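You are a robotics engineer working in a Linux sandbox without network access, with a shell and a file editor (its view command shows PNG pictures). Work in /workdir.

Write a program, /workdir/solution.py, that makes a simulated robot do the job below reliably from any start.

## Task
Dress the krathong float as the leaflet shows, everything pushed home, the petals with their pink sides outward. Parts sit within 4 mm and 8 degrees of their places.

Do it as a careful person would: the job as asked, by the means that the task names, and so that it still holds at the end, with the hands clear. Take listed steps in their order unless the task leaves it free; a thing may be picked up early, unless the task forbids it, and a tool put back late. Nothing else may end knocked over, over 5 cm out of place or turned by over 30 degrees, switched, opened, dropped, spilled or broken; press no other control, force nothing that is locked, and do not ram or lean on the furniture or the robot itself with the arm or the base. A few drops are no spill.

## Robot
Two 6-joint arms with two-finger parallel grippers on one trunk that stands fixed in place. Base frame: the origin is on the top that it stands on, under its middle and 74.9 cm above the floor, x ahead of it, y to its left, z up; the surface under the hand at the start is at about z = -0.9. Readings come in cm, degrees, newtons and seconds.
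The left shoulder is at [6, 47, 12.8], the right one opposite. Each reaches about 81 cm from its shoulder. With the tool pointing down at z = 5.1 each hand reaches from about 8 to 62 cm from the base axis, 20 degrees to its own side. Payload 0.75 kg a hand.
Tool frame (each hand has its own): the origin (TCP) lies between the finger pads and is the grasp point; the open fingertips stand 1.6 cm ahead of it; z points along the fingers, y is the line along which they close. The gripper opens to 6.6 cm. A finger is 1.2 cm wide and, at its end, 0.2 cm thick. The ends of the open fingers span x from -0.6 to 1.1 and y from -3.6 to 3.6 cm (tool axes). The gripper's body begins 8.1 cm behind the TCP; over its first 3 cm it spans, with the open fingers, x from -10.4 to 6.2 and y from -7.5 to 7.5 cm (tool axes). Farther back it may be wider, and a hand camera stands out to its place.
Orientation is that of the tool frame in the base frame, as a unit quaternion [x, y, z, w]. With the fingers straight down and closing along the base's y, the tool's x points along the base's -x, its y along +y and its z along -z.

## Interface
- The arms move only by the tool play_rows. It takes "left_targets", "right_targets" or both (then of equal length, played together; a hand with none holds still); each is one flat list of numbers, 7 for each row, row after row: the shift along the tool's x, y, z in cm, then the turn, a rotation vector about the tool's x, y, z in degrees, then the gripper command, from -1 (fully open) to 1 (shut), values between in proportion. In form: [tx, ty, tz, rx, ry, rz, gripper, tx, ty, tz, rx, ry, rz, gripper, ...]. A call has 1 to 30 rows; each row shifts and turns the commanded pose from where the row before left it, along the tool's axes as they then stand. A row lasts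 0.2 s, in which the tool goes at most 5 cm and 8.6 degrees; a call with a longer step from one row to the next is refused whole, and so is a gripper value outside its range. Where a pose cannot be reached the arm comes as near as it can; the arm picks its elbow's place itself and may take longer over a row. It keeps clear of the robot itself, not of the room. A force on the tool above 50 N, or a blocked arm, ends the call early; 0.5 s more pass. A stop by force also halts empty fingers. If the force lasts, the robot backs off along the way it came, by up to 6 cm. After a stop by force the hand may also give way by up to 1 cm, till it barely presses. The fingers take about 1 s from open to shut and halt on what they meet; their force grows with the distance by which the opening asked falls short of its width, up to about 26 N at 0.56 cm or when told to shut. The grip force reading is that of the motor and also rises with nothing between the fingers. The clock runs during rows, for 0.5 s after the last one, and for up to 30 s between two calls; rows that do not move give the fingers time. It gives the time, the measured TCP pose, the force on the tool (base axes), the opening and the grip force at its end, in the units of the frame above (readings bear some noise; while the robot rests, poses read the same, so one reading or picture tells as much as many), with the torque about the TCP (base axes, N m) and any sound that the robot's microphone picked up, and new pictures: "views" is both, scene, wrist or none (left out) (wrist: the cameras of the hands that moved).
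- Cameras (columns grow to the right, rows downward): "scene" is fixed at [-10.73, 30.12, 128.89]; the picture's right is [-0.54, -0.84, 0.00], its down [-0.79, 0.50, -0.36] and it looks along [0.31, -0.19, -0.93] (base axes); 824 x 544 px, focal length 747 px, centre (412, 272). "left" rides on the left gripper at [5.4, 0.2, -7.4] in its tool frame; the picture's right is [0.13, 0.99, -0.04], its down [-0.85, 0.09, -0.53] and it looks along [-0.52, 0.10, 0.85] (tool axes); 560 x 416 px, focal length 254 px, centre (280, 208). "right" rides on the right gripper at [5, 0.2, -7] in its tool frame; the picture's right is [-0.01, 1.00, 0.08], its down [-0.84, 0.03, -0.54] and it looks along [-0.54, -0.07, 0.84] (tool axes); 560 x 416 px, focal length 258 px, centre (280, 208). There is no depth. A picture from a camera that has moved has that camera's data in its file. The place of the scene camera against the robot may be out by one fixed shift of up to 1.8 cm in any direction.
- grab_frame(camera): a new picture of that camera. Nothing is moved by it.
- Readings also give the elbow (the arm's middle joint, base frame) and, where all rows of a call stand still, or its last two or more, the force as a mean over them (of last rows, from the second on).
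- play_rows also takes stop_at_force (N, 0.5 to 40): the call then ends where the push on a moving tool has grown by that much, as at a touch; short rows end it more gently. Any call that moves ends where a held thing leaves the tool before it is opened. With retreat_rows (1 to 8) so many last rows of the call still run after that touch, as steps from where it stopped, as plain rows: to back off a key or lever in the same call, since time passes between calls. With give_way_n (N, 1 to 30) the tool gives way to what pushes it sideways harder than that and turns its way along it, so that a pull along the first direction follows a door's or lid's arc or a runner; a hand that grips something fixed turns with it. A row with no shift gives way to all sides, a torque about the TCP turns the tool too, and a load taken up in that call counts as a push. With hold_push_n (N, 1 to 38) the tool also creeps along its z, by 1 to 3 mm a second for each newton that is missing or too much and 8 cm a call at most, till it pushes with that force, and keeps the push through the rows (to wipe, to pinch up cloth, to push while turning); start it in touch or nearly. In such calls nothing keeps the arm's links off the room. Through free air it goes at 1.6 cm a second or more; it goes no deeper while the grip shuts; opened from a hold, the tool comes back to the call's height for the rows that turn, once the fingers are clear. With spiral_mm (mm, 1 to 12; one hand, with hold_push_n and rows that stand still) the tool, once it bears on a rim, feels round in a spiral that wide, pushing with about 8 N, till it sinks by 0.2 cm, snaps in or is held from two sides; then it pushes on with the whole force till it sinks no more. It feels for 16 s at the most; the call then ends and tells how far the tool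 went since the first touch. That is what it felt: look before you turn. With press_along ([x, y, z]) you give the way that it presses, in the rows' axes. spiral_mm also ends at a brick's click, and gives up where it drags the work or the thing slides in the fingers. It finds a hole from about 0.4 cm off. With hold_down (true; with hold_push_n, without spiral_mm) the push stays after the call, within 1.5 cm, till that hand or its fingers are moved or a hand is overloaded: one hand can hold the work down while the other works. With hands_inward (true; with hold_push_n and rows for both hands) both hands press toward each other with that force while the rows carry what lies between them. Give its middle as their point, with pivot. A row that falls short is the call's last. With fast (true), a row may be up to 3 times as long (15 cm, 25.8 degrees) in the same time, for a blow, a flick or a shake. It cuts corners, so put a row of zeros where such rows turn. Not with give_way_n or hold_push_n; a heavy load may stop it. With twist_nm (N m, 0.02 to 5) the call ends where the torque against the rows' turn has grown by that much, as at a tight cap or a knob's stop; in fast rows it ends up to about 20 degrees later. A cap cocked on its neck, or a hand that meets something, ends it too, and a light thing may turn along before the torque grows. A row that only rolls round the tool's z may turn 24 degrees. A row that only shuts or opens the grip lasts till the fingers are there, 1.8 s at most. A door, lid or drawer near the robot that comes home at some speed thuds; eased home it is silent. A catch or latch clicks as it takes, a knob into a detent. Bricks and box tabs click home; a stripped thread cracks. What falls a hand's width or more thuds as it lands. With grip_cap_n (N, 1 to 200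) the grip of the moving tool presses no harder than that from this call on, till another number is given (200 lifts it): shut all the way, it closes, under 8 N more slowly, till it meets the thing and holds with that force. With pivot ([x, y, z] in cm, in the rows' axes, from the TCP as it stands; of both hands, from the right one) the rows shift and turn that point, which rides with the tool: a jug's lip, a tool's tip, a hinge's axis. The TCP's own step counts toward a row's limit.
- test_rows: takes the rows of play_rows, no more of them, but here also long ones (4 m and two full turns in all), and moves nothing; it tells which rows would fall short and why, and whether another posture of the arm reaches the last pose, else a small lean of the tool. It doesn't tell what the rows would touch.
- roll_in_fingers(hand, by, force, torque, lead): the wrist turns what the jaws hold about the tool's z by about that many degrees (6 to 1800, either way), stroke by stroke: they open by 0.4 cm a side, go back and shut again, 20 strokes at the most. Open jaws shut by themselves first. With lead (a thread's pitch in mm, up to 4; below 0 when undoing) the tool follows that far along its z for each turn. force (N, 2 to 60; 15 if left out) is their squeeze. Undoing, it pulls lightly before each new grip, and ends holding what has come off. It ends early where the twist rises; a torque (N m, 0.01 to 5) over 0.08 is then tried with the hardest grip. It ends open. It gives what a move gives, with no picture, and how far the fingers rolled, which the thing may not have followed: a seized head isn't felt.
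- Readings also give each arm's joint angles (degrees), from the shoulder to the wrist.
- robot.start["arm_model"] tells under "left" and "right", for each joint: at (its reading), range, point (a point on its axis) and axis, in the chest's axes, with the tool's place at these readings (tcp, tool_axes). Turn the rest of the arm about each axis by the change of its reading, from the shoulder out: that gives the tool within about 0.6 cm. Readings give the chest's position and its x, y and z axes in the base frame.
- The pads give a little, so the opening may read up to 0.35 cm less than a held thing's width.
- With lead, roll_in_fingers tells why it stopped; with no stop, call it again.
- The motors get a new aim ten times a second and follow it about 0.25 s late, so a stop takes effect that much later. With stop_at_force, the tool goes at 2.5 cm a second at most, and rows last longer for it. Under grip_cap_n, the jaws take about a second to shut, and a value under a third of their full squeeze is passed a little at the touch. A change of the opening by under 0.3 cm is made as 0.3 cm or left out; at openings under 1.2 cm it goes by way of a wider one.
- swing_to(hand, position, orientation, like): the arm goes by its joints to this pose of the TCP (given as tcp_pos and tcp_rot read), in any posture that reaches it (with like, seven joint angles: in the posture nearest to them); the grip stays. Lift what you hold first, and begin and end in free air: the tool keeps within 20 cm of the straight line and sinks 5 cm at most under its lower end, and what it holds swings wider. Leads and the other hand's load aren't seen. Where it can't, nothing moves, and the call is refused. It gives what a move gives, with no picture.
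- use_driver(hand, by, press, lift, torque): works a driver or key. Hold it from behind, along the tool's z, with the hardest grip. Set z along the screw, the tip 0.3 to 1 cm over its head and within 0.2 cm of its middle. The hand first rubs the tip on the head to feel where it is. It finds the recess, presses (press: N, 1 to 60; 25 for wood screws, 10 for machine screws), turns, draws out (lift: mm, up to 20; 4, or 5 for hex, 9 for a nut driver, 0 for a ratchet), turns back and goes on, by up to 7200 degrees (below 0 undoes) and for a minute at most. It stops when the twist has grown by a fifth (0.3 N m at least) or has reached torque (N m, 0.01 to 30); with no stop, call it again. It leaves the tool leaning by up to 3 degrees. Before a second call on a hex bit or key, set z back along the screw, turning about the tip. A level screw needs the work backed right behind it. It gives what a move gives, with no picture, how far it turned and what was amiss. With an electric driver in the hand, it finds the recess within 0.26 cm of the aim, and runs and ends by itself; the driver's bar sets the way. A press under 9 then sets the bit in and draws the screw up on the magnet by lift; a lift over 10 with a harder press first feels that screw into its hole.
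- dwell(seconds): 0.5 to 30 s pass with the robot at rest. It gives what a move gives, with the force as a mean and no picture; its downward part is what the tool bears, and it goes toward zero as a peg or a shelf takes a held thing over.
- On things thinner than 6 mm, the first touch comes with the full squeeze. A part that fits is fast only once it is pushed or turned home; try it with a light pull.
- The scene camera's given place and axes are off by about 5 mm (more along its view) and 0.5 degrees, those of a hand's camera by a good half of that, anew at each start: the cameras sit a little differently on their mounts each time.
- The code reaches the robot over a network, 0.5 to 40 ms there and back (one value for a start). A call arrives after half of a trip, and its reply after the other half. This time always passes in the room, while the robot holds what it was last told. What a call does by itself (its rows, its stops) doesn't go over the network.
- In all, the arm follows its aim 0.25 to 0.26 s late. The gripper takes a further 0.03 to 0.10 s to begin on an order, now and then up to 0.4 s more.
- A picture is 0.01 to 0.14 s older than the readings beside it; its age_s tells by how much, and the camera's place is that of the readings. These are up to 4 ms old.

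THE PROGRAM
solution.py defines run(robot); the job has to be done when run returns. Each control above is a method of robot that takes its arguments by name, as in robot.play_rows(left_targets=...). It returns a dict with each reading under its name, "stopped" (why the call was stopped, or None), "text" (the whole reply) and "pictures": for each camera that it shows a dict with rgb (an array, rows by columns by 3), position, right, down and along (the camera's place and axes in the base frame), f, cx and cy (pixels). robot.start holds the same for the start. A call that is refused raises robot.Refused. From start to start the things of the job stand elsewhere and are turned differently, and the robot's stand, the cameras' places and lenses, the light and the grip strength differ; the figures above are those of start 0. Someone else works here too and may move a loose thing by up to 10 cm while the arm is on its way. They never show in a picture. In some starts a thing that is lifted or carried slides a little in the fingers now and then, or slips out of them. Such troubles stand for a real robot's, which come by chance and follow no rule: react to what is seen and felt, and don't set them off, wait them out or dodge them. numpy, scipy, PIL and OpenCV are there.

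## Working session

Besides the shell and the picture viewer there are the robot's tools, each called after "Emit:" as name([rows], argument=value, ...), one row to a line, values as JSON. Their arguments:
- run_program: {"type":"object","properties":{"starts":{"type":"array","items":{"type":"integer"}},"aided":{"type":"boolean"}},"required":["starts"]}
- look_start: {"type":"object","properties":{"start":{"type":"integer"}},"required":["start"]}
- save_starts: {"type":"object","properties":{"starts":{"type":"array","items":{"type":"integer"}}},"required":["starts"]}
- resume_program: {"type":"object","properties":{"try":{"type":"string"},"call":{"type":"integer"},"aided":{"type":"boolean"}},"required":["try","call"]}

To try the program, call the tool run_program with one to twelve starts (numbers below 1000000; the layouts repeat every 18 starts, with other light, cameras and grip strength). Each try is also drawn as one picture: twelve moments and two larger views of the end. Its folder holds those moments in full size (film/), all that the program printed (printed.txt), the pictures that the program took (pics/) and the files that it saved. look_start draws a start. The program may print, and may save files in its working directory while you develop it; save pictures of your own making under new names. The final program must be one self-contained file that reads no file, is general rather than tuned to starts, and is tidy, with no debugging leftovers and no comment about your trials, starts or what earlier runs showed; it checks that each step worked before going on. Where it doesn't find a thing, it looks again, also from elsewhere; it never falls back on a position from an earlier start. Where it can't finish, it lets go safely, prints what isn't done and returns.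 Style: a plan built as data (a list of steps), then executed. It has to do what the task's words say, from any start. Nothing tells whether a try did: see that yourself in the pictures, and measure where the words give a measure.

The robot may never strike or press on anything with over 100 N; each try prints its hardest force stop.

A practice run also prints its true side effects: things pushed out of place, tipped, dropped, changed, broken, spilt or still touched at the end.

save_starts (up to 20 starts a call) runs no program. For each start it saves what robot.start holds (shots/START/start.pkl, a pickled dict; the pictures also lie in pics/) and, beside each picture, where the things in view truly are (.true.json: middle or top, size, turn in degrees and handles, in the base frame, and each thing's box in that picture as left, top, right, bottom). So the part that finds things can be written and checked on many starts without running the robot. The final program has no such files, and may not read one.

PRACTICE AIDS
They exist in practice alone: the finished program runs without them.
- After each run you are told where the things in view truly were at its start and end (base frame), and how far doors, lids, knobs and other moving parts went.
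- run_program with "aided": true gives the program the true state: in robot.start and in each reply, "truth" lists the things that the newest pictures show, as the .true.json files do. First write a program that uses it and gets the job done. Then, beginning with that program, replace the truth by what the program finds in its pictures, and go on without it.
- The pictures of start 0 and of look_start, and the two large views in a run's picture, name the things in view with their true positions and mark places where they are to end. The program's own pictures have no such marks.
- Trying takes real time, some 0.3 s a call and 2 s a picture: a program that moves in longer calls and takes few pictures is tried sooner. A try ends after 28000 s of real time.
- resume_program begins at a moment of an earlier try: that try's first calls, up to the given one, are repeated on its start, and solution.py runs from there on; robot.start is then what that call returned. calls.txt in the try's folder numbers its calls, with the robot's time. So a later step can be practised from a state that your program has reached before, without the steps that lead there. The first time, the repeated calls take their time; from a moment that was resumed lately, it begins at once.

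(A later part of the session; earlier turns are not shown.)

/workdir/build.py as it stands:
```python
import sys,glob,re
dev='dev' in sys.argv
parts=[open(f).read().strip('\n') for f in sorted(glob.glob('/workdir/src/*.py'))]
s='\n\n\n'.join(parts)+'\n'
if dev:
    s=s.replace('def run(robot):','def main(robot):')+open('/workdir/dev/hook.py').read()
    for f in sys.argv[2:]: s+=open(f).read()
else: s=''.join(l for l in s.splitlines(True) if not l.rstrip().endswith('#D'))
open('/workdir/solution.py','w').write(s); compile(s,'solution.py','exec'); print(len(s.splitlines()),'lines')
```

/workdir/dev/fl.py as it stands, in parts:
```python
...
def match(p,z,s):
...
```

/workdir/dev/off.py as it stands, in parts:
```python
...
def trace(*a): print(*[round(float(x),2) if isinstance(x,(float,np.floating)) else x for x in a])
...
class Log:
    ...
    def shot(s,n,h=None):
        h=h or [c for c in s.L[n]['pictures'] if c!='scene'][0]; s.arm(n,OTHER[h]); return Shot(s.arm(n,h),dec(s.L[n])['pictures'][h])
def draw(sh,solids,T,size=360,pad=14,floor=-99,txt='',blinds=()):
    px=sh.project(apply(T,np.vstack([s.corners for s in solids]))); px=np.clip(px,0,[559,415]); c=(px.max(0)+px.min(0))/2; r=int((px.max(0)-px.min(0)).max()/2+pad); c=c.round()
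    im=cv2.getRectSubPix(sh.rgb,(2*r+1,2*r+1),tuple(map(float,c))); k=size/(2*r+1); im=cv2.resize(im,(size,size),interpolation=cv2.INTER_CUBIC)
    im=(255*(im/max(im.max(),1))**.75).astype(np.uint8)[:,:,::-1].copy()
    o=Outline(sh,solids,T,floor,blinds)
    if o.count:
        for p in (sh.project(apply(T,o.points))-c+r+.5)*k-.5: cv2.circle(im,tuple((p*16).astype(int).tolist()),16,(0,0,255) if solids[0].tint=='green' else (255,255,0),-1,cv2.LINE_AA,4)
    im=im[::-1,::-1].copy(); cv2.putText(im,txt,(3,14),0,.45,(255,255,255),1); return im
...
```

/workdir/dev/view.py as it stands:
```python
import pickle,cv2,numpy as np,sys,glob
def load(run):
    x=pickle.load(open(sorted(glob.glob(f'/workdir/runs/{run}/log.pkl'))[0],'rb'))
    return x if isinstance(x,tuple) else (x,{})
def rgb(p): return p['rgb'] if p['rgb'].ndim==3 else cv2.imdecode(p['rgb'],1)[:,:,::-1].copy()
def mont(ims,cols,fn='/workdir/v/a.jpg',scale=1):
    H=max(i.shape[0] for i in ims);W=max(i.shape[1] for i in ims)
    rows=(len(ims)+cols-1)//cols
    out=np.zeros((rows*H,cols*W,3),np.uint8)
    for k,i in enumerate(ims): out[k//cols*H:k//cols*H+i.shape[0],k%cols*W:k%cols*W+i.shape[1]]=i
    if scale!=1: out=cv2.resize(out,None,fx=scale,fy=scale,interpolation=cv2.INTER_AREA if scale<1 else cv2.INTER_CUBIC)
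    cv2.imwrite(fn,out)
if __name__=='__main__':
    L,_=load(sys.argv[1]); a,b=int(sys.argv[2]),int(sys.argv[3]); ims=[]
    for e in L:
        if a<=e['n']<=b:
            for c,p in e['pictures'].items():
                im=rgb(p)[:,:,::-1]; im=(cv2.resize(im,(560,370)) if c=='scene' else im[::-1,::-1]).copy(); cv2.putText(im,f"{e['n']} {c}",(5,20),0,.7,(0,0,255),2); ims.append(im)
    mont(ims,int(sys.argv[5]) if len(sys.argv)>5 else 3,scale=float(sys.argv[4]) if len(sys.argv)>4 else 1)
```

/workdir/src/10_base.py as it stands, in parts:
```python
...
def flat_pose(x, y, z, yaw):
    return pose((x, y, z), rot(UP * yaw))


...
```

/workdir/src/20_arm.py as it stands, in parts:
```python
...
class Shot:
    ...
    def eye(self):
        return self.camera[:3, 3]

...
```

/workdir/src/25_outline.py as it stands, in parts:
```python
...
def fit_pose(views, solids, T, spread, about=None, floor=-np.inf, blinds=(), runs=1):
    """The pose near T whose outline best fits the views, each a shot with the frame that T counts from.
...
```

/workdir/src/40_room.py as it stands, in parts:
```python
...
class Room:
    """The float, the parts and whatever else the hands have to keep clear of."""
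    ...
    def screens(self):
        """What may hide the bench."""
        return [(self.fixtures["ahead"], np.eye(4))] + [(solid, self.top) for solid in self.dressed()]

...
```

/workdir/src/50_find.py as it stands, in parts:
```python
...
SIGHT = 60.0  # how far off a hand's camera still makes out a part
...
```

```bash
cd /workdir && python build.py >/dev/null; cut -c1-220 runs/042_start981064/trace.txt | head -150; ls -la runs/042_start981064
```

```text
0 0 STEP wake
2 1 STEP find_float
5 4 find left [ 0  1  2  3  7  8  9 10 13 14 15 16]
5 4 STEP learn_arms
9 14 sight left 15
11 18 sight left 16
13 23 sight left 16
15 29 sight left 16
17 32 sight left 16
21 44 sight right 15
23 49 sight right 17
25 53 sight right 17
27 59 sight right 16
30 67 sight right 15
32 72 sight right 15
34 76 sight right 17
36 82 sight right 17
39 94 sight left 16
41 99 sight left 15
43 103 sight left 16
43 103 cal [33.07 -5.65  3.94] 5.16 96.24 0.22 16 [1.4, 1.1]
43 103 STEP survey
53 133 leaflet 1192 [-0.86 -0.08  0.5 ] -19.04 18.49 [ 45.92  17.83   0.09  62.44  19.37  28.75  49.88 -24.53   0.09  66.4  -22.98  28.75]
63 162 rack [26.9  21.68  1.34] [29.88 24.24] 563.97
63 162 rack [ 35.71 -34.42   1.34] [30.29 25.06] 661.22
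63 162 stand petal [14.92 23.1   0.71] -163.81 0.61 0.66 [47, 55, 0, 44, 0]
63 162 stand petal [38.91 19.86  0.82] -161.05 0.56 0.63 [60, 56, 55, 50, 0]
63 162 stand petal [32.02 17.65  0.8 ] -160.89 0.53 0.55 [44, 63, 56, 66, 0]
63 162 stand petal [35.77 29.86  0.71] -159.5 0.53 0.6 [63, 62, 57, 60]
63 162 stand petal [28.79 27.64  0.77] -160.77 0.5 0.61 [49, 70, 59, 61, 0]
63 162 stand petal [25.1  15.4   0.69] -161.95 0.5 0.61 [24, 16, 62, 66, 0, 0]
63 162 stand petal [21.83 25.48  0.72] -163.15 0.48 0.59 [30, 55, 69, 63, 0]
63 162 stand petal [ 49.52 -22.65   0.74] 5.72 0.27 0.23 [0, 22, 44, 42, 34]
63 162 stand petal [ 50.55 -36.07   0.86] 3.54 0.26 0.18 [47, 30, 42, 38]
63 162 stand petal [31.71 10.92  0.8 ] 105.72 0.25 0.19 [53, 14, 56, 67, 15, 0]
63 162 stand petal [34.23 11.8   0.72] 110.58 0.24 0.19 [52, 43, 40, 66, 17, 0]
63 162 stand petal [ 50.2  -32.24   0.85] 6.77 0.23 0.18 [45, 16, 42, 37]
63 162 stand petal [ 50.16 -31.98   0.87] 5.39 0.22 0.19 [44, 15, 42, 38]
63 162 stand petal [ 49.91 -39.4    0.75] -56.13 0.22 0.2 [44, 42, 40, 35]
63 162 stand petal [ 51.07 -40.76   0.74] 5.93 0.22 0.15 [49, 46, 40, 33]
63 162 stand petal [ 50.99 -25.02   0.67] 102.09 0.21 0.28 [25, 38, 47, 41]
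63 162 stand petal [ 40.46 -34.38   0.81] 48.84 0.21 0.27 [49, 50, 41, 36]
63 162 stand petal [ 49.84 -21.19   0.87] 135.79 0.21 0.2 [0, 22, 50, 45, 30]
63 162 stand petal [40.84 26.53  0.63] 17.74 0.2 0.12 [44, 51, 53, 51]
63 162 stand marigold [ 31.56 -30.63   0.65] 0.0 0.68 0.54 [0, 28, 32, 30, 26]
63 162 stand marigold [ 24.55 -27.9    0.78] -0.0 0.67 0.52 [0, 27, 33, 32, 29]
63 162 stand marigold [ 25.13 -35.06   0.72] 0.0 0.66 0.48 [0, 30, 35, 31, 26]
63 162 stand marigold [ 25.82 -42.2    0.8 ] 0.0 0.63 0.41 [22, 14, 29, 24]
63 162 stand marigold [ 32.27 -38.31   0.82] 0.0 0.63 0.42 [32, 34, 29, 24]
63 162 stand candle [ 38.96 -33.71   0.57] -0.0 0.43 0.32 [31, 33, 30, 31]
63 162 stand candle [ 46.86 -41.49   0.68] -0.0 0.23 0.3 [31, 33, 16, 29]
63 162 stand candle [29.42 23.3   0.7 ] 0.0 0.21 0.12 [38, 40, 31, 41, 0]
63 162 stand candle [ 46.56 -24.23   0.96] -0.01 0.21 0.23 [0, 32, 34, 32, 32]
63 162 stand candle [25.58 20.86  0.83] -0.0 0.2 0.13 [38, 22, 30, 41, 0]
63 162 stand incense [ 46.97 -40.77   0.65] 0.0 0.54 0.59 [62, 62, 56, 51]
63 162 stand incense [ 46.3  -33.06   0.79] 0.01 0.52 0.56 [54, 19, 57, 55]
63 162 stand incense [ 45.62 -25.35   0.69] 0.01 0.46 0.55 [0, 60, 63, 55, 56]
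82 229 rack [26.81 21.95  1.34] [29.84 25.35] 583.0
82 229 rack [ 35.78 -34.28   1.34] [30.32 24.7 ] 661.75
82 229 stand petal [14.91 23.1   0.72] -163.75 0.65 0.69 [47, 55, 0, 44, 0, 45, 0, 0, 0, 0]
82 229 stand petal [39.01 19.84  0.72] -161.97 0.56 0.62 [61, 56, 55, 50, 0, 45, 63, 60, 65, 0]
82 229 stand petal [35.77 29.87  0.74] -160.17 0.55 0.6 [66, 62, 57, 60, 53, 58, 64, 63]
82 229 stand petal [28.8  27.66  0.75] -161.66 0.54 0.6 [48, 72, 58, 61, 0, 53, 50, 45, 63, 0]
82 229 stand petal [25.1  15.39  0.7 ] -162.32 0.53 0.63 [24, 16, 63, 66, 0, 0, 1, 49, 0, 0, 0, 0]
82 229 stand petal [21.86 25.41  0.74] -163.68 0.53 0.64 [30, 56, 68, 63, 0, 51, 24, 0, 7, 0]
82 229 stand petal [32.06 17.57  0.76] -160.55 0.52 0.57 [44, 63, 54, 65, 0, 0, 45, 67, 66, 0, 0]
82 229 stand petal [18.16 13.04  0.7 ] -163.62 0.35 0.71 [0, 47, 0, 0, 0, 0, 8, 26, 0, 0, 0, 0]
82 229 stand marigold [ 24.52 -27.87   0.82] -0.0 0.69 0.52 [0, 27, 33, 32, 29, 0, 25, 21, 0, 32]
82 229 stand marigold [ 31.53 -30.58   0.71] -0.0 0.69 0.53 [0, 28, 32, 30, 26, 0, 28, 34, 34, 29]
82 229 stand marigold [ 25.17 -35.02   0.73] 0.0 0.67 0.48 [0, 30, 35, 31, 26, 0, 27, 0, 0, 29]
82 229 stand marigold [ 32.24 -38.26   0.79] 0.0 0.65 0.44 [32, 34, 29, 24, 31, 0, 33, 26]
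82 229 stand marigold [ 25.81 -42.2    0.8 ] -0.0 0.64 0.4 [22, 14, 29, 24, 0, 0, 0, 26]
82 229 stand marigold [31.43 24.    0.69] -0.0 0.49 0.13 [28, 33, 33, 31, 0, 23, 35, 39, 36, 0]
82 229 stand marigold [18.6  18.47  0.95] 0.0 0.49 0.16 [8, 32, 5, 18, 0, 24, 26, 0, 0, 0, 0]
82 229 stand marigold [37.63 26.31  0.41] -0.0 0.48 0.16 [28, 31, 30, 27, 30, 35, 35, 32, 0]
82 229 stand marigold [37.08 19.81  0.77] 0.0 0.48 0.23 [25, 29, 30, 29, 0, 26, 29, 34, 34, 0]
82 229 stand marigold [29.52 31.6   0.68] -0.0 0.47 0.11 [32, 38, 34, 29, 31, 14, 23, 33]
82 229 stand marigold [26.4  19.63  0.72] 0.0 0.46 0.15 [26, 23, 35, 35, 0, 12, 32, 0, 15, 0]
82 229 stand marigold [14.78 27.72  0.73] 0.0 0.44 0.13 [29, 11, 0, 36, 0, 26, 0, 0, 0, 0]
82 229 stand marigold [22.77 29.25  0.72] 0.0 0.43 0.12 [31, 39, 37, 33, 0, 28, 0, 0, 25, 0]
82 229 stand marigold [ 46.72 -24.52   0.34] -0.0 0.42 0.22 [0, 23, 24, 23, 21, 0, 26, 29, 26, 25]
82 229 stand marigold [37.71 18.74  0.83] 0.0 0.42 0.25 [26, 28, 21, 29, 0, 26, 26, 34, 34, 4, 0]
82 229 stand marigold [ 46.81 -34.19   0.61] -0.0 0.41 0.19 [26, 26, 23, 20, 31, 32, 27, 23]
82 229 stand marigold [35.18 33.81  0.11] -0.0 0.41 0.16 [32, 35, 30, 26, 33, 28, 36, 30]
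82 229 stand marigold [29.7  13.3   0.59] -0.0 0.41 0.14 [25, 0, 31, 34, 0, 0, 0, 28, 29, 9, 0, 0]
82 229 stand marigold [ 47.4  -40.61   0.59] -0.0 0.4 0.17 [28, 26, 19, 19, 33, 33, 26, 21]
82 229 stand marigold [13.46 26.81  0.54] 0.0 0.4 0.2 [28, 4, 0, 26, 0, 24, 0, 0, 0, 0]
82 229 stand marigold [ 46.75 -31.9    0.32] -0.0 0.39 0.18 [25, 23, 23, 20, 29, 31, 27, 23]
82 229 stand marigold [28.4  31.76  0.49] -0.0 0.37 0.09 [32, 38, 34, 29, 31, 3, 13, 33]
82 229 stand marigold [21.91 30.26  0.84] 0.0 0.35 0.1 [31, 40, 37, 32, 0, 28, 0, 0, 23, 0]
82 229 stand marigold [26.69 30.73  0.5 ] -0.0 0.35 0.14 [32, 38, 35, 30, 30, 0, 0, 34]
82 229 stand marigold [21.37 18.55  0.75] -0.0 0.34 0.13 [0, 32, 27, 37, 0, 20, 30, 0, 0, 0]
82 229 stand marigold [ 46.58 -24.59   0.47] 0.0 0.34 0.21 [0, 23, 24, 23, 21, 0, 26, 29, 27, 25]
82 229 stand candle [ 39.01 -33.61   0.54] -0.0 0.43 0.32 [29, 30, 30, 31, 0, 29, 23, 30, 31]
82 229 stand candle [ 47.05 -24.24   0.66] 0.0 0.23 0.25 [0, 28, 33, 30, 31, 0, 33, 32, 34, 32]
82 229 stand candle [18.43 17.94  0.6 ] 0.0 0.2 0.13 [1, 40, 0, 20, 0, 18, 20, 0, 0, 0, 0]
82 229 stand candle [ 46.86 -41.5    0.76] -0.0 0.2 0.25 [33, 35, 16, 31, 23, 29, 33, 29]
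82 229 stand candle [25.6  20.18  0.76] 0.0 0.2 0.11 [38, 19, 33, 40, 0, 12, 42, 0, 18, 0]
82 229 stand incense [ 46.93 -40.74   0.65] 0.0 0.57 0.6 [62, 62, 56, 51, 51, 59, 40, 57]
82 229 stand incense [ 46.27 -33.06   0.66] 0.0 0.56 0.59 [51, 19, 57, 55, 62, 62, 63, 58]
82 229 stand incense [ 45.56 -25.38   0.7 ] 0.01 0.46 0.56 [0, 61, 63, 55, 57, 0, 64, 66, 64, 61]
100 304 rack [26.95 21.5   1.34] [30.07 24.25] 608.62
100 304 rack [ 35.59 -34.29   1.34] [30.74 24.52] 664.06
100 304 stand petal [14.92 23.18  0.75] -163.41 0.62 0.66 [46, 52, 0, 45, 0, 45, 0, 0, 0, 0, 55, 12, 46, 61, 0, 0]
100 304 stand petal [39.04 19.85  0.74] -160.65 0.59 0.63 [56, 58, 54, 51, 0, 47, 48, 59, 65, 0, 57, 56, 57, 56, 0]
100 304 stand petal [35.78 29.98  0.72] -161.78 0.56 0.61 [70, 61, 57, 59, 55, 73, 64, 62, 68, 57, 60, 52, 0]
100 304 stand petal [21.82 25.52  0.74] -162.75 0.56 0.63 [30, 55, 68, 63, 0, 50, 24, 0, 8, 0, 53, 65, 65, 60, 0, 0]
100 304 stand petal [25.1  15.39  0.74] -161.97 0.56 0.6 [24, 15, 62, 66, 0, 0, 1, 50, 0, 0, 0, 0, 46, 61, 63, 66, 0, 29, 0]
100 304 stand petal [32.09 17.6   0.78] -160.54 0.54 0.56 [43, 63, 54, 64, 0, 0, 46, 68, 65, 0, 0, 51, 63, 62, 62, 35, 0]
100 304 stand petal [28.82 27.67  0.77] -161.42 0.54 0.6 [48, 70, 59, 62, 0, 54, 50, 46, 62, 0, 69, 70, 63, 57, 0]
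100 304 stand petal [18.18 13.13  0.76] -162.9 0.52 0.59 [0, 47, 0, 0, 0, 0, 7, 26, 0, 0, 0, 0, 17, 49, 73, 64, 0, 12, 0]
100 304 stand marigold [ 24.51 -27.88   0.79] -0.0 0.69 0.5 [0, 27, 33, 32, 29, 0, 25, 21, 0, 32, 0, 0, 31, 35, 31, 30]
100 304 stand marigold [ 31.53 -30.6    0.69] 0.0 0.69 0.5 [0, 28, 32, 30, 26, 0, 28, 34, 34, 29, 0, 31, 33, 27, 26]
100 304 stand marigold [ 25.16 -34.99   0.69] -0.0 0.67 0.45 [0, 30, 35, 31, 26, 0, 27, 0, 0, 29, 0, 22, 27, 28, 26]
100 304 stand marigold [ 32.15 -38.31   0.82] -0.0 0.66 0.43 [32, 34, 29, 24, 31, 0, 33, 26, 0, 19, 32, 25, 14]
100 304 stand marigold [ 25.82 -42.2    0.79] -0.0 0.65 0.4 [22, 14, 29, 24, 0, 0, 0, 26, 0, 0, 0, 26, 12]
100 304 stand marigold [36.74 23.1   0.78] 0.0 0.51 0.17 [27, 30, 30, 28, 0, 28, 34, 35, 33, 0, 30, 32, 28, 25, 0]
100 304 stand marigold [38.66 23.8   0.11] -0.0 0.49 0.18 [26, 29, 29, 27, 28, 33, 34, 32, 0, 29, 31, 26, 24, 0]
100 304 stand marigold [37.85 18.76  0.85] 0.0 0.47 0.25 [25, 28, 22, 29, 0, 26, 26, 34, 34, 4, 0, 27, 31, 27, 27, 19, 0]
100 304 stand marigold [30.19 17.3   0.61] -0.0 0.46 0.23 [24, 16, 32, 33, 0, 0, 0, 31, 37, 27, 0, 0, 28, 33, 31, 30, 0, 19, 0]
100 304 stand marigold [26.32 19.23  0.43] 0.0 0.45 0.13 [25, 21, 34, 35, 0, 12, 31, 0, 10, 0, 29, 35, 34, 31, 6, 0]
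100 304 stand marigold [ 46.69 -34.37   0.56] 0.0 0.45 0.19 [26, 26, 23, 20, 31, 32, 27, 23, 27, 25, 16, 20]
100 304 stand marigold [29.72 32.85  0.82] -0.0 0.44 0.11 [33, 38, 34, 28, 32, 6, 24, 32, 37, 37, 27, 25, 0]
100 304 stand marigold [ 46.22 -24.22   0.34] 0.0 0.44 0.2 [0, 23, 24, 24, 22, 0, 26, 29, 27, 25, 0, 25, 14, 21, 22]
100 304 stand marigold [ 47.39 -40.56   0.57] -0.0 0.39 0.16 [28, 26, 19, 19, 33, 33, 26, 21, 27, 24, 0, 19]
100 304 stand marigold [18.61 18.45  0.9 ] -0.0 0.39 0.12 [8, 32, 5, 17, 0, 24, 27, 0, 0, 0, 0, 29, 37, 40, 35, 0, 0]
100 304 stand marigold [ 46.75 -31.92   0.25] -0.0 0.38 0.18 [25, 24, 23, 20, 29, 31, 27, 23, 0, 26, 25, 21, 20]
100 304 stand marigold [16.04 15.64  0.47] 0.0 0.38 0.18 [4, 30, 0, 0, 0, 0, 17, 10, 0, 0, 0, 0, 27, 35, 20, 37, 0, 0]
100 304 stand marigold [22.77 30.    0.66] -0.0 0.37 0.1 [31, 39, 37, 32, 0, 28, 0, 0, 29, 0, 36, 25, 34, 27, 0]
100 304 stand marigold [16.84 26.8   0.61] 0.0 0.36 0.12 [28, 27, 0, 36, 0, 26, 0, 0, 0, 0, 34, 0, 39, 30, 0]
100 304 stand marigold [ 45.78 -24.04   0.51] -0.0 0.35 0.21 [0, 23, 25, 24, 22, 0, 26, 29, 27, 25, 0, 25, 16, 22, 22]
100 304 stand marigold [ 46.82 -34.2    0.51] -0.0 0.35 0.19 [26, 26, 23, 20, 31, 32, 27, 23, 27, 25, 18, 20]
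100 304 stand marigold [29.73 20.21  0.42] -0.0 0.35 0.16 [26, 29, 33, 33, 0, 11, 32, 26, 38, 0, 30, 35, 32, 29, 10, 0]
100 304 stand marigold [ 46.56 -24.69   0.46] -0.0 0.33 0.19 [23, 24, 23, 21, 0, 26, 29, 27, 25, 0, 25, 13, 21, 22]
100 304 stand marigold [22.86 18.74  0.52] -0.0 0.33 0.13 [5, 32, 36, 37, 0, 17, 31, 0, 0, 0, 29, 36, 36, 32, 0, 0]
100 304 stand marigold [23.09 10.79  0.63] 0.0 0.33 0.13 [7, 12, 32, 0, 0, 0, 0, 27, 0, 0, 0, 0, 18, 21, 35, 36, 0, 23, 0]
100 304 stand marigold [ 46.25 -24.2    0.28] 0.0 0.32 0.2 [0, 23, 24, 23, 21, 0, 26, 29, 27, 25, 0, 25, 14, 21, 22]
100 304 stand candle [ 39.01 -33.63   0.51] -0.0 0.43 0.31 [29, 31, 29, 31, 0, 29, 23, 29, 31, 0, 28, 32, 9, 34]
100 304 stand candle [ 46.9  -24.77   0.74] 0.0 0.21 0.23 [0, 28, 33, 31, 32, 0, 33, 33, 35, 32, 0, 32, 4, 31, 35]
100 304 stand incense [ 46.27 -33.1    0.7 ] 0.01 0.57 0.58 [53, 19, 57, 55, 62, 62, 64, 58, 63, 50, 56, 57]
100 304 stand incense [ 46.93 -40.8    0.68] 0.0 0.55 0.59 [63, 62, 56, 51, 51, 59, 40, 56, 36, 47, 0, 53]
100 304 stand incense [ 45.58 -25.41   0.69] 0.01 0.49 0.54 [0, 61, 63, 55, 57, 0, 64, 66, 64, 60, 0, 55, 9, 57, 61]
100 304 END 316.39 81.06
total 18372
drwxr-xr-x   4 agent agent     4096 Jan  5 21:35 .
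drwxr-xr-x 211 agent agent    12288 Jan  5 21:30 ..
-rw-r--r--   1 agent agent     2043 Jan  1  1970 calls.txt
drwxr-xr-x   2 agent agent     4096 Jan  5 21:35 film
-rw-r--r--   1 agent agent  1819685 Jan  1  1970 film.png
-rw-r--r--   1 agent agent 16841216 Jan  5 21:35 log.pkl
drwxr-xr-x   2 agent agent     4096 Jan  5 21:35 pics
-rw-r--r--   1 agent agent       37 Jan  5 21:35 printed.txt
-rw-r--r--   1 agent agent   100534 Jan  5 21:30 solution.py
-rw-r--r--   1 agent agent    11884 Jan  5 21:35 trace.txt
```

```bash
cd /workdir && cat src/25_outline.py; sed -n 1,200p src/15_shapes.py
```

```text
# ---------------------------------------------------------------- outlines

class Outline:
    """The outline of a thing at a pose, as far as one picture would show it."""

    def __init__(self, shot, solids, T, floor=-np.inf, blinds=(), spacing=2.5):
        eye = apply(inv(T), shot.eye)
        pieces = []
        for solid in solids:
            points, normals, widths = solid.outline(eye, spacing / shot.f)
            free = apply(T, points)[:, 2] > floor
            for other in solids:
                if other is not solid and other.tint == solid.tint:
                    free &= np.isinf(other.hit(eye, points + 0.04 * normals))
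                elif other is not solid:
                    free &= other.hit(eye, points - 0.02 * normals) > 0.999
            pieces.append((points[free], normals[free], widths[free], np.full(free.sum(), solid.tint)))
        columns = [np.concatenate(column) for column in zip(*pieces)]
        seen = shot.sees(apply(T, columns[0]), blinds)
        self.shot, self.count = shot, int(seen.sum())
        self.points, normals, widths, self.tints = [column[seen] for column in columns]
        outward = (shot.project(apply(T, self.points + 0.01 * normals)) - shot.project(apply(T, self.points))) * 100
        zoom = np.linalg.norm(outward, axis=1)
        self.normals, self.halves = unit(outward), zoom * widths / 2
        self.weights = spacing * 12 / zoom * np.where(self.points[:, 2] < 2.1, 3, 1) * (1 + np.abs(normals[:, 2]))

    def match(self, poses, reach=2.0):
        """For each pose and each point, from -1 to 1, how clearly the picture has the thing's edge there."""
        local = inv(self.shot.camera) @ poses
        points = (self.points @ local[:, :3, :3].transpose(0, 2, 1) + local[:, None, :3, 3]).astype(np.float32)
        pixels = points[..., :2] / np.maximum(points[..., 2:], 0.5) * self.shot.f + self.shot.centre
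        inward, outward = np.minimum(reach, self.halves)[:, None] * self.normals, reach * self.normals
        contrast = np.empty(pixels.shape[:2], np.float32)
        for tint in set(self.tints):
            own = self.tints == tint
            at = pixels[:, own]
            contrast[:, own] = self.shot.sample(tint, at - inward[own]) - self.shot.sample(tint, at + outward[own])
        contrast /= np.abs(contrast) + 0.12
        span = reach - 1.2
        pixels += np.maximum(span + 0.4 - self.halves, 0)[:, None] * self.normals
        a, b = (self.shot.sample(None, pixels + side * self.normals) for side in (-span, span))
        edge = np.abs(np.sqrt(a) - np.sqrt(b)) @ np.ones(3, np.float32)
        return 0.15 * contrast + (0.5 + 0.35 * contrast) * edge / (edge + np.where(self.tints == "tan", 1.2, 3))


def fit_pose(views, solids, T, spread, about=None, floor=-np.inf, blinds=(), runs=1):
    """The pose near T whose outline best fits the views, each a shot with the frame that T counts from.

    spread tells how far the pose may be off along and round the axes of the pose about.
    Also gives each view's outline match, point by point.
    """
    about = T if about is None else about
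    rng = np.random.default_rng(0)

    def moved(x):
        steps = np.tile(np.eye(4), (len(x), 1, 1))
        steps[:, :3, 3] = x[:, :3] * spread[:3]
        steps[:, :3, :3] = Rotation.from_rotvec(x[:, 3:] * spread[3:]).as_matrix()
        return about @ steps @ (inv(about) @ T)

    def outlines(x, spacing):
        at = moved(x[None])[0]
        return [(Outline(shot, solids, frame @ at, floor, blinds, spacing), frame) for shot, frame in views]

    def climb(best):
        cloud = np.eye(6)
        for reach, spacing, counts in [(4.0, 6, (900, 300, 300)), (2.8, 4, (300, 200)), (2.0, 2.5, (200,) * 7)]:
            shown = [(outline, frame) for outline, frame in outlines(best, spacing) if outline.count]
            for count in counts:
                x = np.vstack([best, best + rng.standard_normal((count, 6)) @ np.linalg.cholesky(cloud).T])
                poses = moved(x)
                cost = 0.5 * np.sum(x ** 2, axis=1)
                for outline, frame in shown:
                    cost -= outline.match(frame @ poses, reach) @ outline.weights
                elite = x[np.argsort(cost)[:24]]
                before, best = best, elite[:8].mean(0)
                cloud = np.cov(elite.T) * 1.2 + 0.3 * np.outer(best - before, best - before) + 1e-6 * np.eye(6)
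            cloud *= 2
        return cost.min(), best

    best = min((climb(np.zeros(6)) for _ in range(runs)), key=lambda run: run[0])[1]
    found = moved(best[None])
    return found[0], [outline.match(frame @ found)[0] if outline.count else np.zeros(0)
                      for outline, frame in outlines(best, 2.5)]

# ---------------------------------------------------------------- shapes

# Each colour as the logs of red and of blue over green, overdrawn so that paler views still lean to it.
TINTS = {"green": (-1.3, -1.3), "orange": (1.5, -1.0), "yellow": (0.15, -2.0), "pink": (1.0, 0.6),
         "purple": (0.9, 1.3), "red": (1.5, 0.1), "tan": (0.45, -1.4)}


class Solid:
    """A convex piece of one colour."""

    def __init__(self, corners, tint=None):
        self.corners, self.tint = np.asarray(corners, float), tint
        hull = ConvexHull(self.corners)
        self.faces = hull.equations
        self.planes = np.unique(self.faces.round(5), axis=0)
        self.sides = np.c_[np.repeat(np.arange(len(self.faces)), 3), hull.neighbors.ravel()]
        self.edges = self.corners[hull.simplices[:, [1, 2, 2, 0, 0, 1]].reshape(-1, 2)]
        self.middle = self.corners.mean(0)
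        self.radius = np.linalg.norm(self.corners - self.middle, axis=1).max()

    def scaled(self, scale):
        return Solid(self.corners * scale, self.tint)

    def hit(self, eye, points):
        """Where the ray from the eye through each point enters the piece: 1 at the point, inf for nowhere."""
        rate = (points - eye) @ self.planes[:, :3].T + 1e-9
        t = -(self.planes[:, :3] @ eye + self.planes[:, 3]) / rate
        enter, leave = np.where(rate < 0, t, -np.inf).max(1), np.where(rate > 0, t, np.inf).min(1)
        return np.where((enter < leave) & (leave > 0), enter, np.inf)

    def outline(self, eye, spacing):
        """Points of the outline, so many radians apart, their outward normals and the piece's width there."""
        front = self.faces[:, :3] @ eye + self.faces[:, 3] > 0
        a, b = self.edges[front[self.sides[:, 0]] & ~front[self.sides[:, 1]]].transpose(1, 0, 2)
        ends = np.r_[0, np.cumsum(np.linalg.norm(unit(a - eye) - unit(b - eye), axis=1))]
        at = np.interp(np.arange(spacing / 2, ends[-1], spacing), ends, np.arange(len(ends)))
        a, b = a[at.astype(int)], b[at.astype(int)]
        points = a + (at % 1)[:, None] * (b - a)
        normals = unit(np.cross(b - a, points - eye))
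        normals *= np.sign(np.sum(normals * (points - self.middle), axis=1))[:, None]
        steps = np.array([0.1, 0.2, 0.3, 0.45, 0.7, 1.0])
        inside = points[:, None] - normals[:, None] * steps[:, None]
        covered = np.isfinite(self.hit(eye, inside.reshape(-1, 3))).reshape(-1, len(steps))
        return points, normals, (covered * steps).max(1, initial=0) + 0.05

    def skin(self, spacing):
        """Points along the edges."""
        a, b = self.edges.transpose(1, 0, 2)
        t = np.linspace(0, 1, int(4 * self.radius / spacing) + 2)[:, None, None]
        points = np.vstack([self.corners, (a + t * (b - a)).reshape(-1, 3)])
        return points[np.unique((points / spacing).round(), axis=0, return_index=True)[1]]


def turned(tint, *rings, count=12):
    """A round piece from (height, radius) pairs."""
    return Solid(np.vstack([ring(radius, count) + UP * height for height, radius in rings]), tint)


def mirrored(tint, *corners):
    """A piece from the corners on its +y side."""
    return Solid([(x, side * y, z) for x, y, z in corners for side in (1, -1)], tint)


def box(xs, ys, zs):
    return Solid(list(itertools.product(xs, ys, zs)))


def distances(placed, points):
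    """How far each point is at the least from the nearest of the (solid, pose) pairs; below 0 inside."""
    planes = np.vstack([solid.planes @ inv(T) for solid, T in placed]).astype(np.float32)
    firsts = np.cumsum([len(solid.planes) for solid, _ in placed[:-1]], dtype=int)
    heights = planes[:, :3] @ points.T.astype(np.float32) + planes[:, 3:]
    return np.min([block.max(0) for block in np.split(heights, firsts)], axis=0)


# The hand in its tool frame: a finger with its pad on y = 0, then rail, motor, two cameras and wrist.
FINGER = np.array([(x, y, z) for z, xs, ys in [(1.65, (-0.35, 0.85), (0, 0.35)), (-4.5, (-2.3, 2.5), (0.45, 2.6)),
                                                 (-7.0, (-2.5, 2.7), (0.45, 2.6))] for x in xs for y in ys])
FINGERS = {side: Solid(FINGER * [1, side, 1]) for side in (1, -1)}
HAND = [box((-3.6, 3.3), (-7.6, 7.6), (-10, -7)), box((-2.6, 2.6), (-2.6, 2.6), (-16, -10)),
        box((4.2, 6.3), (-0.8, 1.4), (-9.2, -7)), box((-11.6, -3.5), (-2.4, 2.4), (-13.4, -9.5)),
        turned(None, (-15, 3.5), (-19, 5), (-24, 4), count=8)]
HAND_SKIN = np.vstack([solid.skin(3.0) for solid in HAND] + [solid.corners for solid in HAND])
# The trunk, the arms' bases, and the unseen room outside them.
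TRUNK = Solid(np.vstack([ring(5.5, 10) + (3, 0, -2), ring(5.5, 10) + (3, 0, 5), ring(4, 10) + (-10, 0, 45)]))
SURROUND = [TRUNK, *[Solid(np.vstack([ring(8, 10) + (6, 47 * side, z) for z in (-2, 16)])) for side in (1, -1)],
            *[box((-90, 90), (66 * side, 99 * side), (-9, 90)) for side in (1, -1)]]


def finger_solids(tool, width):
    return [(finger, tool @ pose((0, side * width / 2, 0))) for side, finger in FINGERS.items()]


def hand_corners(tool, width):
    return np.vstack([apply(tool, HAND_SKIN)] + [apply(T, solid.corners) for solid, T in finger_solids(tool, width)])


def room_to_points(tool, width, points):
    """The room between the hand and each point; all but the fingers count with a margin."""
    rooms = np.full(len(points), 5.0)
    near = np.linalg.norm(points - apply(tool, (-2, 0, -7)), axis=1) < 16
    rooms[near] = np.minimum(distances(finger_solids(tool, width), points[near]),
                             distances([(solid, tool) for solid in HAND], points[near]) - 0.5)
    return rooms


def room_to_walls(tool, width, walls):
    rooms = distances(walls, hand_corners(tool, width))
    return min(rooms[:len(HAND_SKIN)].min() - 0.7, rooms.min())


# ---------------------------------------------------------------- the kit

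# The kit's shapes at full size; its true size is measured on the float.
FLOAT_RADIUS, FLOAT_HEIGHT, RACK_HEIGHT, DEPTH = 10.0, 4.0, 2.6, 2.03
HOLES = np.vstack([np.zeros((1, 3)), ring(8.6, 8), ring(5.2, 5), ring(2.3, 3)])
HOLE_KINDS = ["candle"] + ["petal"] * 8 + ["marigold"] * 5 + ["incense"] * 3
HOLE_AREAS = np.array([1.14] + [0.43] * 8 + [0.13] * 5 + [0.06] * 3)
ORDER = ("marigold", "petal", "candle", "incense")

# A part's frame starts at its tip, with z along it and x toward a petal's pink side.
PETAL_FOLD = [(-0.4, 2.17, 6.26), (-0.19, 2.17, 6.26), (0.45, 0, 6.26)]
SHAPES = {
    "marigold": [turned("orange", *[(3.8 + 1.5 * np.sin(a), 1.78 * np.cos(a)) for a in np.linspace(-1.3, 1.3, 6)]),
                 turned("green", (2.0, 0.33), (2.75, 0.6), count=8),
                 turned("tan", (0, 0.03), (0.42, 0.18), (2.1, 0.18), count=8)],
    "petal": [mirrored("green", (-0.4, 1.9, 2), (-0.19, 1.9, 2), (0.45, 0.6, 2), (-0.4, 2.75, 4.15),
                       (-0.19, 2.75, 4.15), (0.46, 1.2, 3.8), *PETAL_FOLD),
              mirrored("green", *PETAL_FOLD, (1.03, 0.1, 9.7), (1.27, 0.1, 9.7)),
              mirrored("pink", *[(x, y, z) for x in (0.47, 0.5) for y, z in [(0.47, 2), (0.85, 3.57), (0, 5.2)]]),
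              mirrored("tan", *[(x, 0.54, z) for x in (-0.17, 0.17) for z in (0, 2.05)])],
    "candle": [turned("yellow", (0, 0.45), (0.25, 0.61), (10.0, 0.61), (10.7, 0.18))],
    "incense": [turned("purple", (5.23, 0.21), (17.05, 0.21), count=8),
                turned("red", (0, 0.03), (0.35, 0.125), (5.23, 0.125), count=8)],
}
# Thickness between the pads, how far off one picture may put the tip, and the heights that show the colour.
TRAITS = {"marigold": (3.2, 0.9, (3.8,)), "petal": (0.9, (0.6, 1.9, 1.9), (5.8, 6.6, 7.4)),
          "candle": (1.2, 1.9, (3, 4.5, 6, 7.5, 9)), "incense": (0.45, 0.9, (6, 7.5, 9, 10.5, 12, 14, 16))}
# In N: the grip, a push that means a touch, and the hardest push inside a hole.
FORCES = {"marigold": (10, 3.5, 5), "petal": (22, 3.3, 15), "candle": (20, 4, 10), "incense": (20, 2.5, 2.5)}
# Where the pads go (x and z), the tilt of the faces there, and the fingers' leans with their drawbacks.
GRIPS = {"marigold": [(0, 3.85, 0, {25: 0, 35: 0.1, 45: 0.5})],
         "petal": [(0.05, 4.6, 0, {35: 1.8, 45: 2.1}),  # the leaf flexes there, and the pads can lock it bent
                   (0.2, 7.05, 11, {-8: 1.0, 0: 0.7, 8: 0.5, 16: 0.4, 25: 0.4, 35: 0.4, 45: 0.6})],
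         "candle": [(0, 8.2, 0, {20: 0.1, 30: 0, 40: 0.3})],
         "incense": [(0, 11.5, 0, {15: 0.2, 20: 0.1, 25: 0, 32: 0.2}), (0, 14, 0, {12: 0.7, 20: 0.6, 30: 0.6})]}


class Kind:
    """One kind of part at the kit's true size."""

    def __init__(self, name, scale):
        self.name, self.round = name, name != "petal"
        self.holes = [i for i, kind in enumerate(HOLE_KINDS) if kind == name]
        self.solids = [solid.scaled(scale) for solid in SHAPES[name]]
        self.skin = np.vstack([solid.skin(0.8) for solid in self.solids])
        self.length = max(solid.corners[:, 2].max() for solid in self.solids) + 0.4
        self.skin = np.vstack([self.skin, [*self.skin[self.skin[:, 2].argmax(), :2], self.length]])
        self.force, self.touch, self.push = FORCES[name]
        thickness, self.leeway, heights = TRAITS[name]
        self.thickness, self.core = thickness * scale, np.array(heights) * scale
        self.opening = self.thickness + 1.2
        if name == "marigold":
            self.skin[:, :2] *= 0.92  # its fringe gives way
        self.grips = [(pose((x * scale, 0, z * scale), rot([0, tilt * DEG, 0]) @ tool_axes(side * 90 * DEG, lean * DEG))
                       @ pose(-PAD), drawback)
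                      for x, z, tilt, leans in GRIPS[name] for lean, drawback in leans.items()
                      for side in ((0,) if self.round else (1, -1))]
```

```bash
cd /workdir && grep -n "class Shot" -A75 src/*.py | cut -d- -f3- | cut -c1-170; grep -n "TINT" -A8 src/10_base.py | head -40; ls runs/*/log.pkl | wc -l; ls runs/*/trace.txt | wc -l; ls runs/*/log.pkl | tr '\n' ' '
```

```text
src/20_arm.py:16:class Shot:
    """A hand camera's picture with the readings that go with it."""

    def __init__(self, arm, picture):
        self.arm, self.q, self.maps = arm, arm.q, {}
        self.rgb = np.minimum(picture["rgb"] * arm.gains + 0.5, 255).astype(np.uint8)
        self.centre = np.array([picture["cx"], picture["cy"]]) - 0.5
        self.rest = inv(arm.model.forward(self.q)) @ camera_pose(picture) @ inv(arm.mount)
        self.fingers = finger_solids(arm.tool, arm.width) + finger_solids(arm.partner.tool, arm.partner.width)
        self.place()

    def place(self):
        """Put the camera where the arm's calibration says that it truly was."""
        self.tool = self.arm.chain.forward(self.q) @ self.rest
        self.camera, self.f = self.tool @ self.arm.lens, self.arm.f

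    @property
    def eye(self):
        return self.camera[:3, 3]

    def project(self, points):
        local = apply(inv(self.camera), points)
        return local[..., :2] / np.maximum(local[..., 2:], 0.5) * self.f + self.centre

    def rays(self, pixels):
        flat = (np.asarray(pixels, float) - self.centre) / self.f
        return np.concatenate([flat, np.ones_like(flat[..., :1])], -1) @ self.camera[:3, :3].T

    def on_level(self, pixels, z):
        rays = self.rays(pixels)
        return self.eye + rays * ((z - self.eye[2]) / np.minimum(rays[..., 2:], -1e-3))

    def shows(self, pixels, margin=0):
        return np.all(np.abs(pixels - self.centre) < self.centre - margin, axis=-1)

    def sample(self, tint, pixels):
        """How near the colour at these pixels (rows by columns by 2) is to a tint; without one, the colour itself."""
        if tint not in self.maps:
            image = cv2.GaussianBlur(self.rgb.astype(np.float32), (0, 0), 0.6) + 10
            if tint:
                r, g, b = cv2.split(np.log(image))
                image = -np.hypot(1.6 * (r - g - TINTS[tint][0]), b - g - TINTS[tint][1])
            self.maps[tint] = image
        return cv2.remap(self.maps[tint], pixels.astype(np.float32), None, cv2.INTER_LINEAR,
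                         borderMode=cv2.BORDER_REPLICATE)

    def sees(self, points, blinds=()):
        """Which points lie in the picture and behind neither a finger nor one of the (solid, pose) pairs."""
        seen = self.shows(self.project(points), 4) & ((points - self.eye) @ self.camera[:3, 2] > 2)
        ways = unit(points - self.eye)
        for solid, T in [*self.fingers, *blinds]:
            near = seen & (np.linalg.norm(np.cross(ways, apply(T, solid.middle) - self.eye), axis=1) < solid.radius)
            if near.any():
                seen[near] = solid.hit(apply(inv(T), self.eye), apply(inv(T), points[near])) > 1
        return seen


# ---------------------------------------------------------------- arms

class Arm:
    """Moves one arm in true poses, making up for its joints' errors and friction."""

    OPEN = 6.6
    DRAG = 4.0  # the upward force in N that the joints' friction feigns while the tool comes down
    BURDEN = 14.5  # a pull in N that neither friction nor a part's weight explains

    def __init__(self, robot, hand):
        start = robot.start
        self.robot, self.hand, self.partner = robot, hand, None
        self.model = Chain(start["arm_model"][hand], np.array(start["chest position"]))
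        self.side = np.sign(self.model.shoulder[1])
        self.sag = np.array([0, 1, 0.4, 0, 0, 0]) * DEG  # joint minus aim, without friction
        self.grip = -1.0
        self.kind = self.hold = None  # what it holds, and that part's pose in the tool frame
        self.note(start)
        self.aim = self.q
46
172
runs/004_start0/log.pkl runs/007_start0/log.pkl runs/008_start0/log.pkl runs/009_start0/log.pkl runs/009_start14/log.pkl runs/010_start0/log.pkl runs/011_start0/log.pkl runs/011_start1/log.pkl runs/011_start2/log.pkl runs/011_start3/log.pkl runs/011_start4/log.pkl runs/011_start5/log.pkl runs/011_start6/log.pkl runs/012_start108/log.pkl runs/012_start115/log.pkl runs/012_start116/log.pkl runs/012_start117/log.pkl runs/012_start118/log.pkl runs/012_start119/log.pkl runs/012_start121/log.pkl runs/012_start123/log.pkl runs/013_start0/log.pkl runs/013_start1/log.pkl runs/013_start2/log.pkl runs/013_start3/log.pkl runs/013_start5/log.pkl runs/013_start6/log.pkl runs/014_start1/log.pkl runs/015_start7/log.pkl runs/015_start8/log.pkl runs/015_start9/log.pkl runs/017_start371/log.pkl runs/019_start13/log.pkl runs/019_start15/log.pkl runs/019_start16/log.pkl runs/023_start1055/log.pkl runs/024_start1020/log.pkl runs/025_start1020/log.pkl runs/026_start2002/log.pkl runs/026_start2006/log.pkl runs/032_start3015/log.pkl runs/034_start801467/log.pkl runs/035_start801467/log.pkl runs/037_start15/log.pkl runs/038_start678921/log.pkl runs/042_start981064/log.pkl 
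```

```bash
cd /workdir && cat > dev/u1.py <<'EOF'
import glob,re,numpy as np,collections
N=dict(petal=8,marigold=5,candle=1,incense=3)
res=collections.defaultdict(list)
for f in sorted(glob.glob('runs/0[2-4]*/trace.txt')):
    name=f.split('/')[1]
    if int(name[:3])<32: continue
    rounds=collections.OrderedDict(); ns=0
    for l in open(f):
        if 'STEP survey' in l: ns+=1
        if 'STEP pick' in l: break
        m=re.match(r'(\d+) \d+ stand (\w+) \[(.*?)\] (\S+) (\S+) (\S+) \[(.*)\]',l)
        if m and ns==1: rounds.setdefault(int(m[1]),[]).append((m[2],np.array(m[3].split(),float),float(m[5]),float(m[6]),sum(int(x)>12 for x in m[7].split(','))))
    if not rounds: continue
    last=list(rounds.values())[-1]
    for k in N:
        c=sorted([(m+.5*min(v,.5),v,m,p) for kk,p,v,m,n in last if kk==k and n>1],key=lambda x:-x[0])
        out=[]
        for x in c:
            if all(np.linalg.norm(x[3]-y[3])>3 for y in out): out.append(x)
        res[k].append((name,len(rounds),out[N[k]-1][:3] if len(out)>=N[k] else (0,0,0),out[N[k]][:3] if len(out)>N[k] else (0,0,0)))
for k in N:
    print(k,len(res[k]))
    for r in sorted(res[k],key=lambda r:r[2][0])[:7]: print('  low ',r[0],r[1],np.round(r[2],2),np.round(r[3],2))
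    for r in sorted(res[k],key=lambda r:-r[3][0])[:5]: print('  high',r[0],r[1],np.round(r[2],2),np.round(r[3],2))
print(collections.Counter(r[1] for r in res['candle']))
EOF
python dev/u1.py
cat > dev/u2.py <<'EOF'
exec(open('/workdir/dev/off.py').read())
lg=Log('runs/042_start981064' if 0 else '042_start981064'); L=lg.L
st=[e for e in L if 'state' in e][-1]['state']; room=Room(st['top'],st['s'])
ns=[e['n'] for e in L if e.get('state',{}).get('step')=='survey']; shots=[lg.shot(m) for m in ns]
k=room.kinds['candle']; place=np.array([39.0,-33.7,.7])
views=[(s,np.eye(4)) for s in shots if np.linalg.norm(place-s.eye)<SIGHT]
T,ms=fit_pose(views,k.solids,flat_pose(*place,0),np.array([.5,.5,.1,.005,.005,1e-4]),floor=room.rack_top-.1,blinds=room.screens())
ims=[draw(s,k.solids,T,size=300,floor=room.rack_top,txt='%.2f'%m.mean()) for (s,_),m in zip(views,ms) if len(m)>20]
cv2.imwrite('/workdir/v/a.jpg',np.vstack([np.hstack(ims[:4]),np.hstack(ims[4:8])]))
print([a.gains for a in lg.arms.values()])
EOF
python dev/u2.py
```

```text
petal 60
  low  033_start3015 3 [0 0 0] [0 0 0]
  low  032_start3058 1 [0.7 0.4 0.5] [0.44 0.57 0.19]
  low  039_start915608 1 [0.72 0.43 0.51] [0 0 0]
  low  033_start125542 1 [0.73 0.46 0.5 ] [0 0 0]
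  low  039_start160482 1 [0.73 0.42 0.52] [0 0 0]
  low  032_start3017 1 [0.74 0.44 0.52] [0 0 0]
  low  036_start3015 1 [0.74 0.47 0.51] [0 0 0]
  high 033_start371104 1 [0.75 0.46 0.52] [0.57 0.45 0.34]
  high 036_start801467 1 [0.76 0.38 0.57] [0.52 0.41 0.32]
  high 032_start3021 1 [0.76 0.45 0.54] [0.5  0.41 0.29]
  high 033_start801467 1 [0.75 0.37 0.57] [0.48 0.41 0.27]
  high 032_start3058 1 [0.7 0.4 0.5] [0.44 0.57 0.19]
marigold 60
  low  042_start981064 3 [0.65 0.65 0.4 ] [0.48 0.47 0.25]
  low  032_start3017 1 [0.68 0.69 0.43] [0.44 0.59 0.19]
  low  032_start3078 1 [0.68 0.68 0.43] [0 0 0]
  low  036_start66150 1 [0.68 0.66 0.43] [0 0 0]
  low  036_start876543 1 [0.68 0.67 0.43] [0 0 0]
  low  040_start421339 1 [0.68 0.69 0.43] [0 0 0]
  low  032_start3058 1 [0.69 0.66 0.44] [0 0 0]
  high 042_start981064 3 [0.65 0.65 0.4 ] [0.48 0.47 0.25]
  high 036_start801467 1 [0.74 0.68 0.49] [0.46 0.63 0.21]
  high 032_start3017 1 [0.68 0.69 0.43] [0.44 0.59 0.19]
  high 032_start2002 1 [0.73 0.69 0.48] [0 0 0]
  high 032_start2006 1 [0.8  0.68 0.55] [0 0 0]
candle 60
  low  042_start981064 3 [0.52 0.43 0.31] [0.34 0.21 0.23]
  low  040_start880438 1 [0.64 0.58 0.39] [0 0 0]
  low  040_start740197 2 [0.65 0.59 0.4 ] [0.26 0.21 0.15]
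  low  032_start3046 1 [0.67 0.67 0.42] [0 0 0]
  low  036_start15 1 [0.67 0.61 0.42] [0 0 0]
  low  039_start15 1 [0.67 0.61 0.42] [0 0 0]
  low  039_start604250 1 [0.67 0.57 0.42] [0 0 0]
  high 042_start981064 3 [0.52 0.43 0.31] [0.34 0.21 0.23]
  high 040_start740197 2 [0.65 0.59 0.4 ] [0.26 0.21 0.15]
  high 032_start2002 1 [0.73 0.62 0.48] [0 0 0]
  high 032_start2006 1 [0.75 0.62 0.5 ] [0 0 0]
  high 032_start3000 1 [0.7  0.64 0.45] [0 0 0]
incense 60
  low  039_start77777 2 [0.56 0.22 0.45] [0 0 0]
  low  040_start740197 2 [0.58 0.22 0.47] [0 0 0]
  low  039_start15 1 [0.62 0.29 0.47] [0 0 0]
  low  036_start15 1 [0.64 0.32 0.48] [0 0 0]
  low  040_start920770 1 [0.64 0.31 0.49] [0 0 0]
  low  036_start66150 1 [0.68 0.33 0.51] [0 0 0]
  low  040_start421339 1 [0.68 0.33 0.51] [0 0 0]
  high 032_start2002 1 [0.91 0.63 0.66] [0 0 0]
  high 032_start2006 1 [0.77 0.36 0.59] [0 0 0]
  high 032_start3000 1 [0.74 0.33 0.57] [0 0 0]
  high 032_start3017 1 [0.79 0.48 0.55] [0 0 0]
  high 032_start3021 1 [0.97 0.62 0.72] [0 0 0]
Counter({1: 55, 2: 3, 3: 2})
[array([1.  , 1.05, 1.03]), array([1.  , 1.08, 1.  ])]
```

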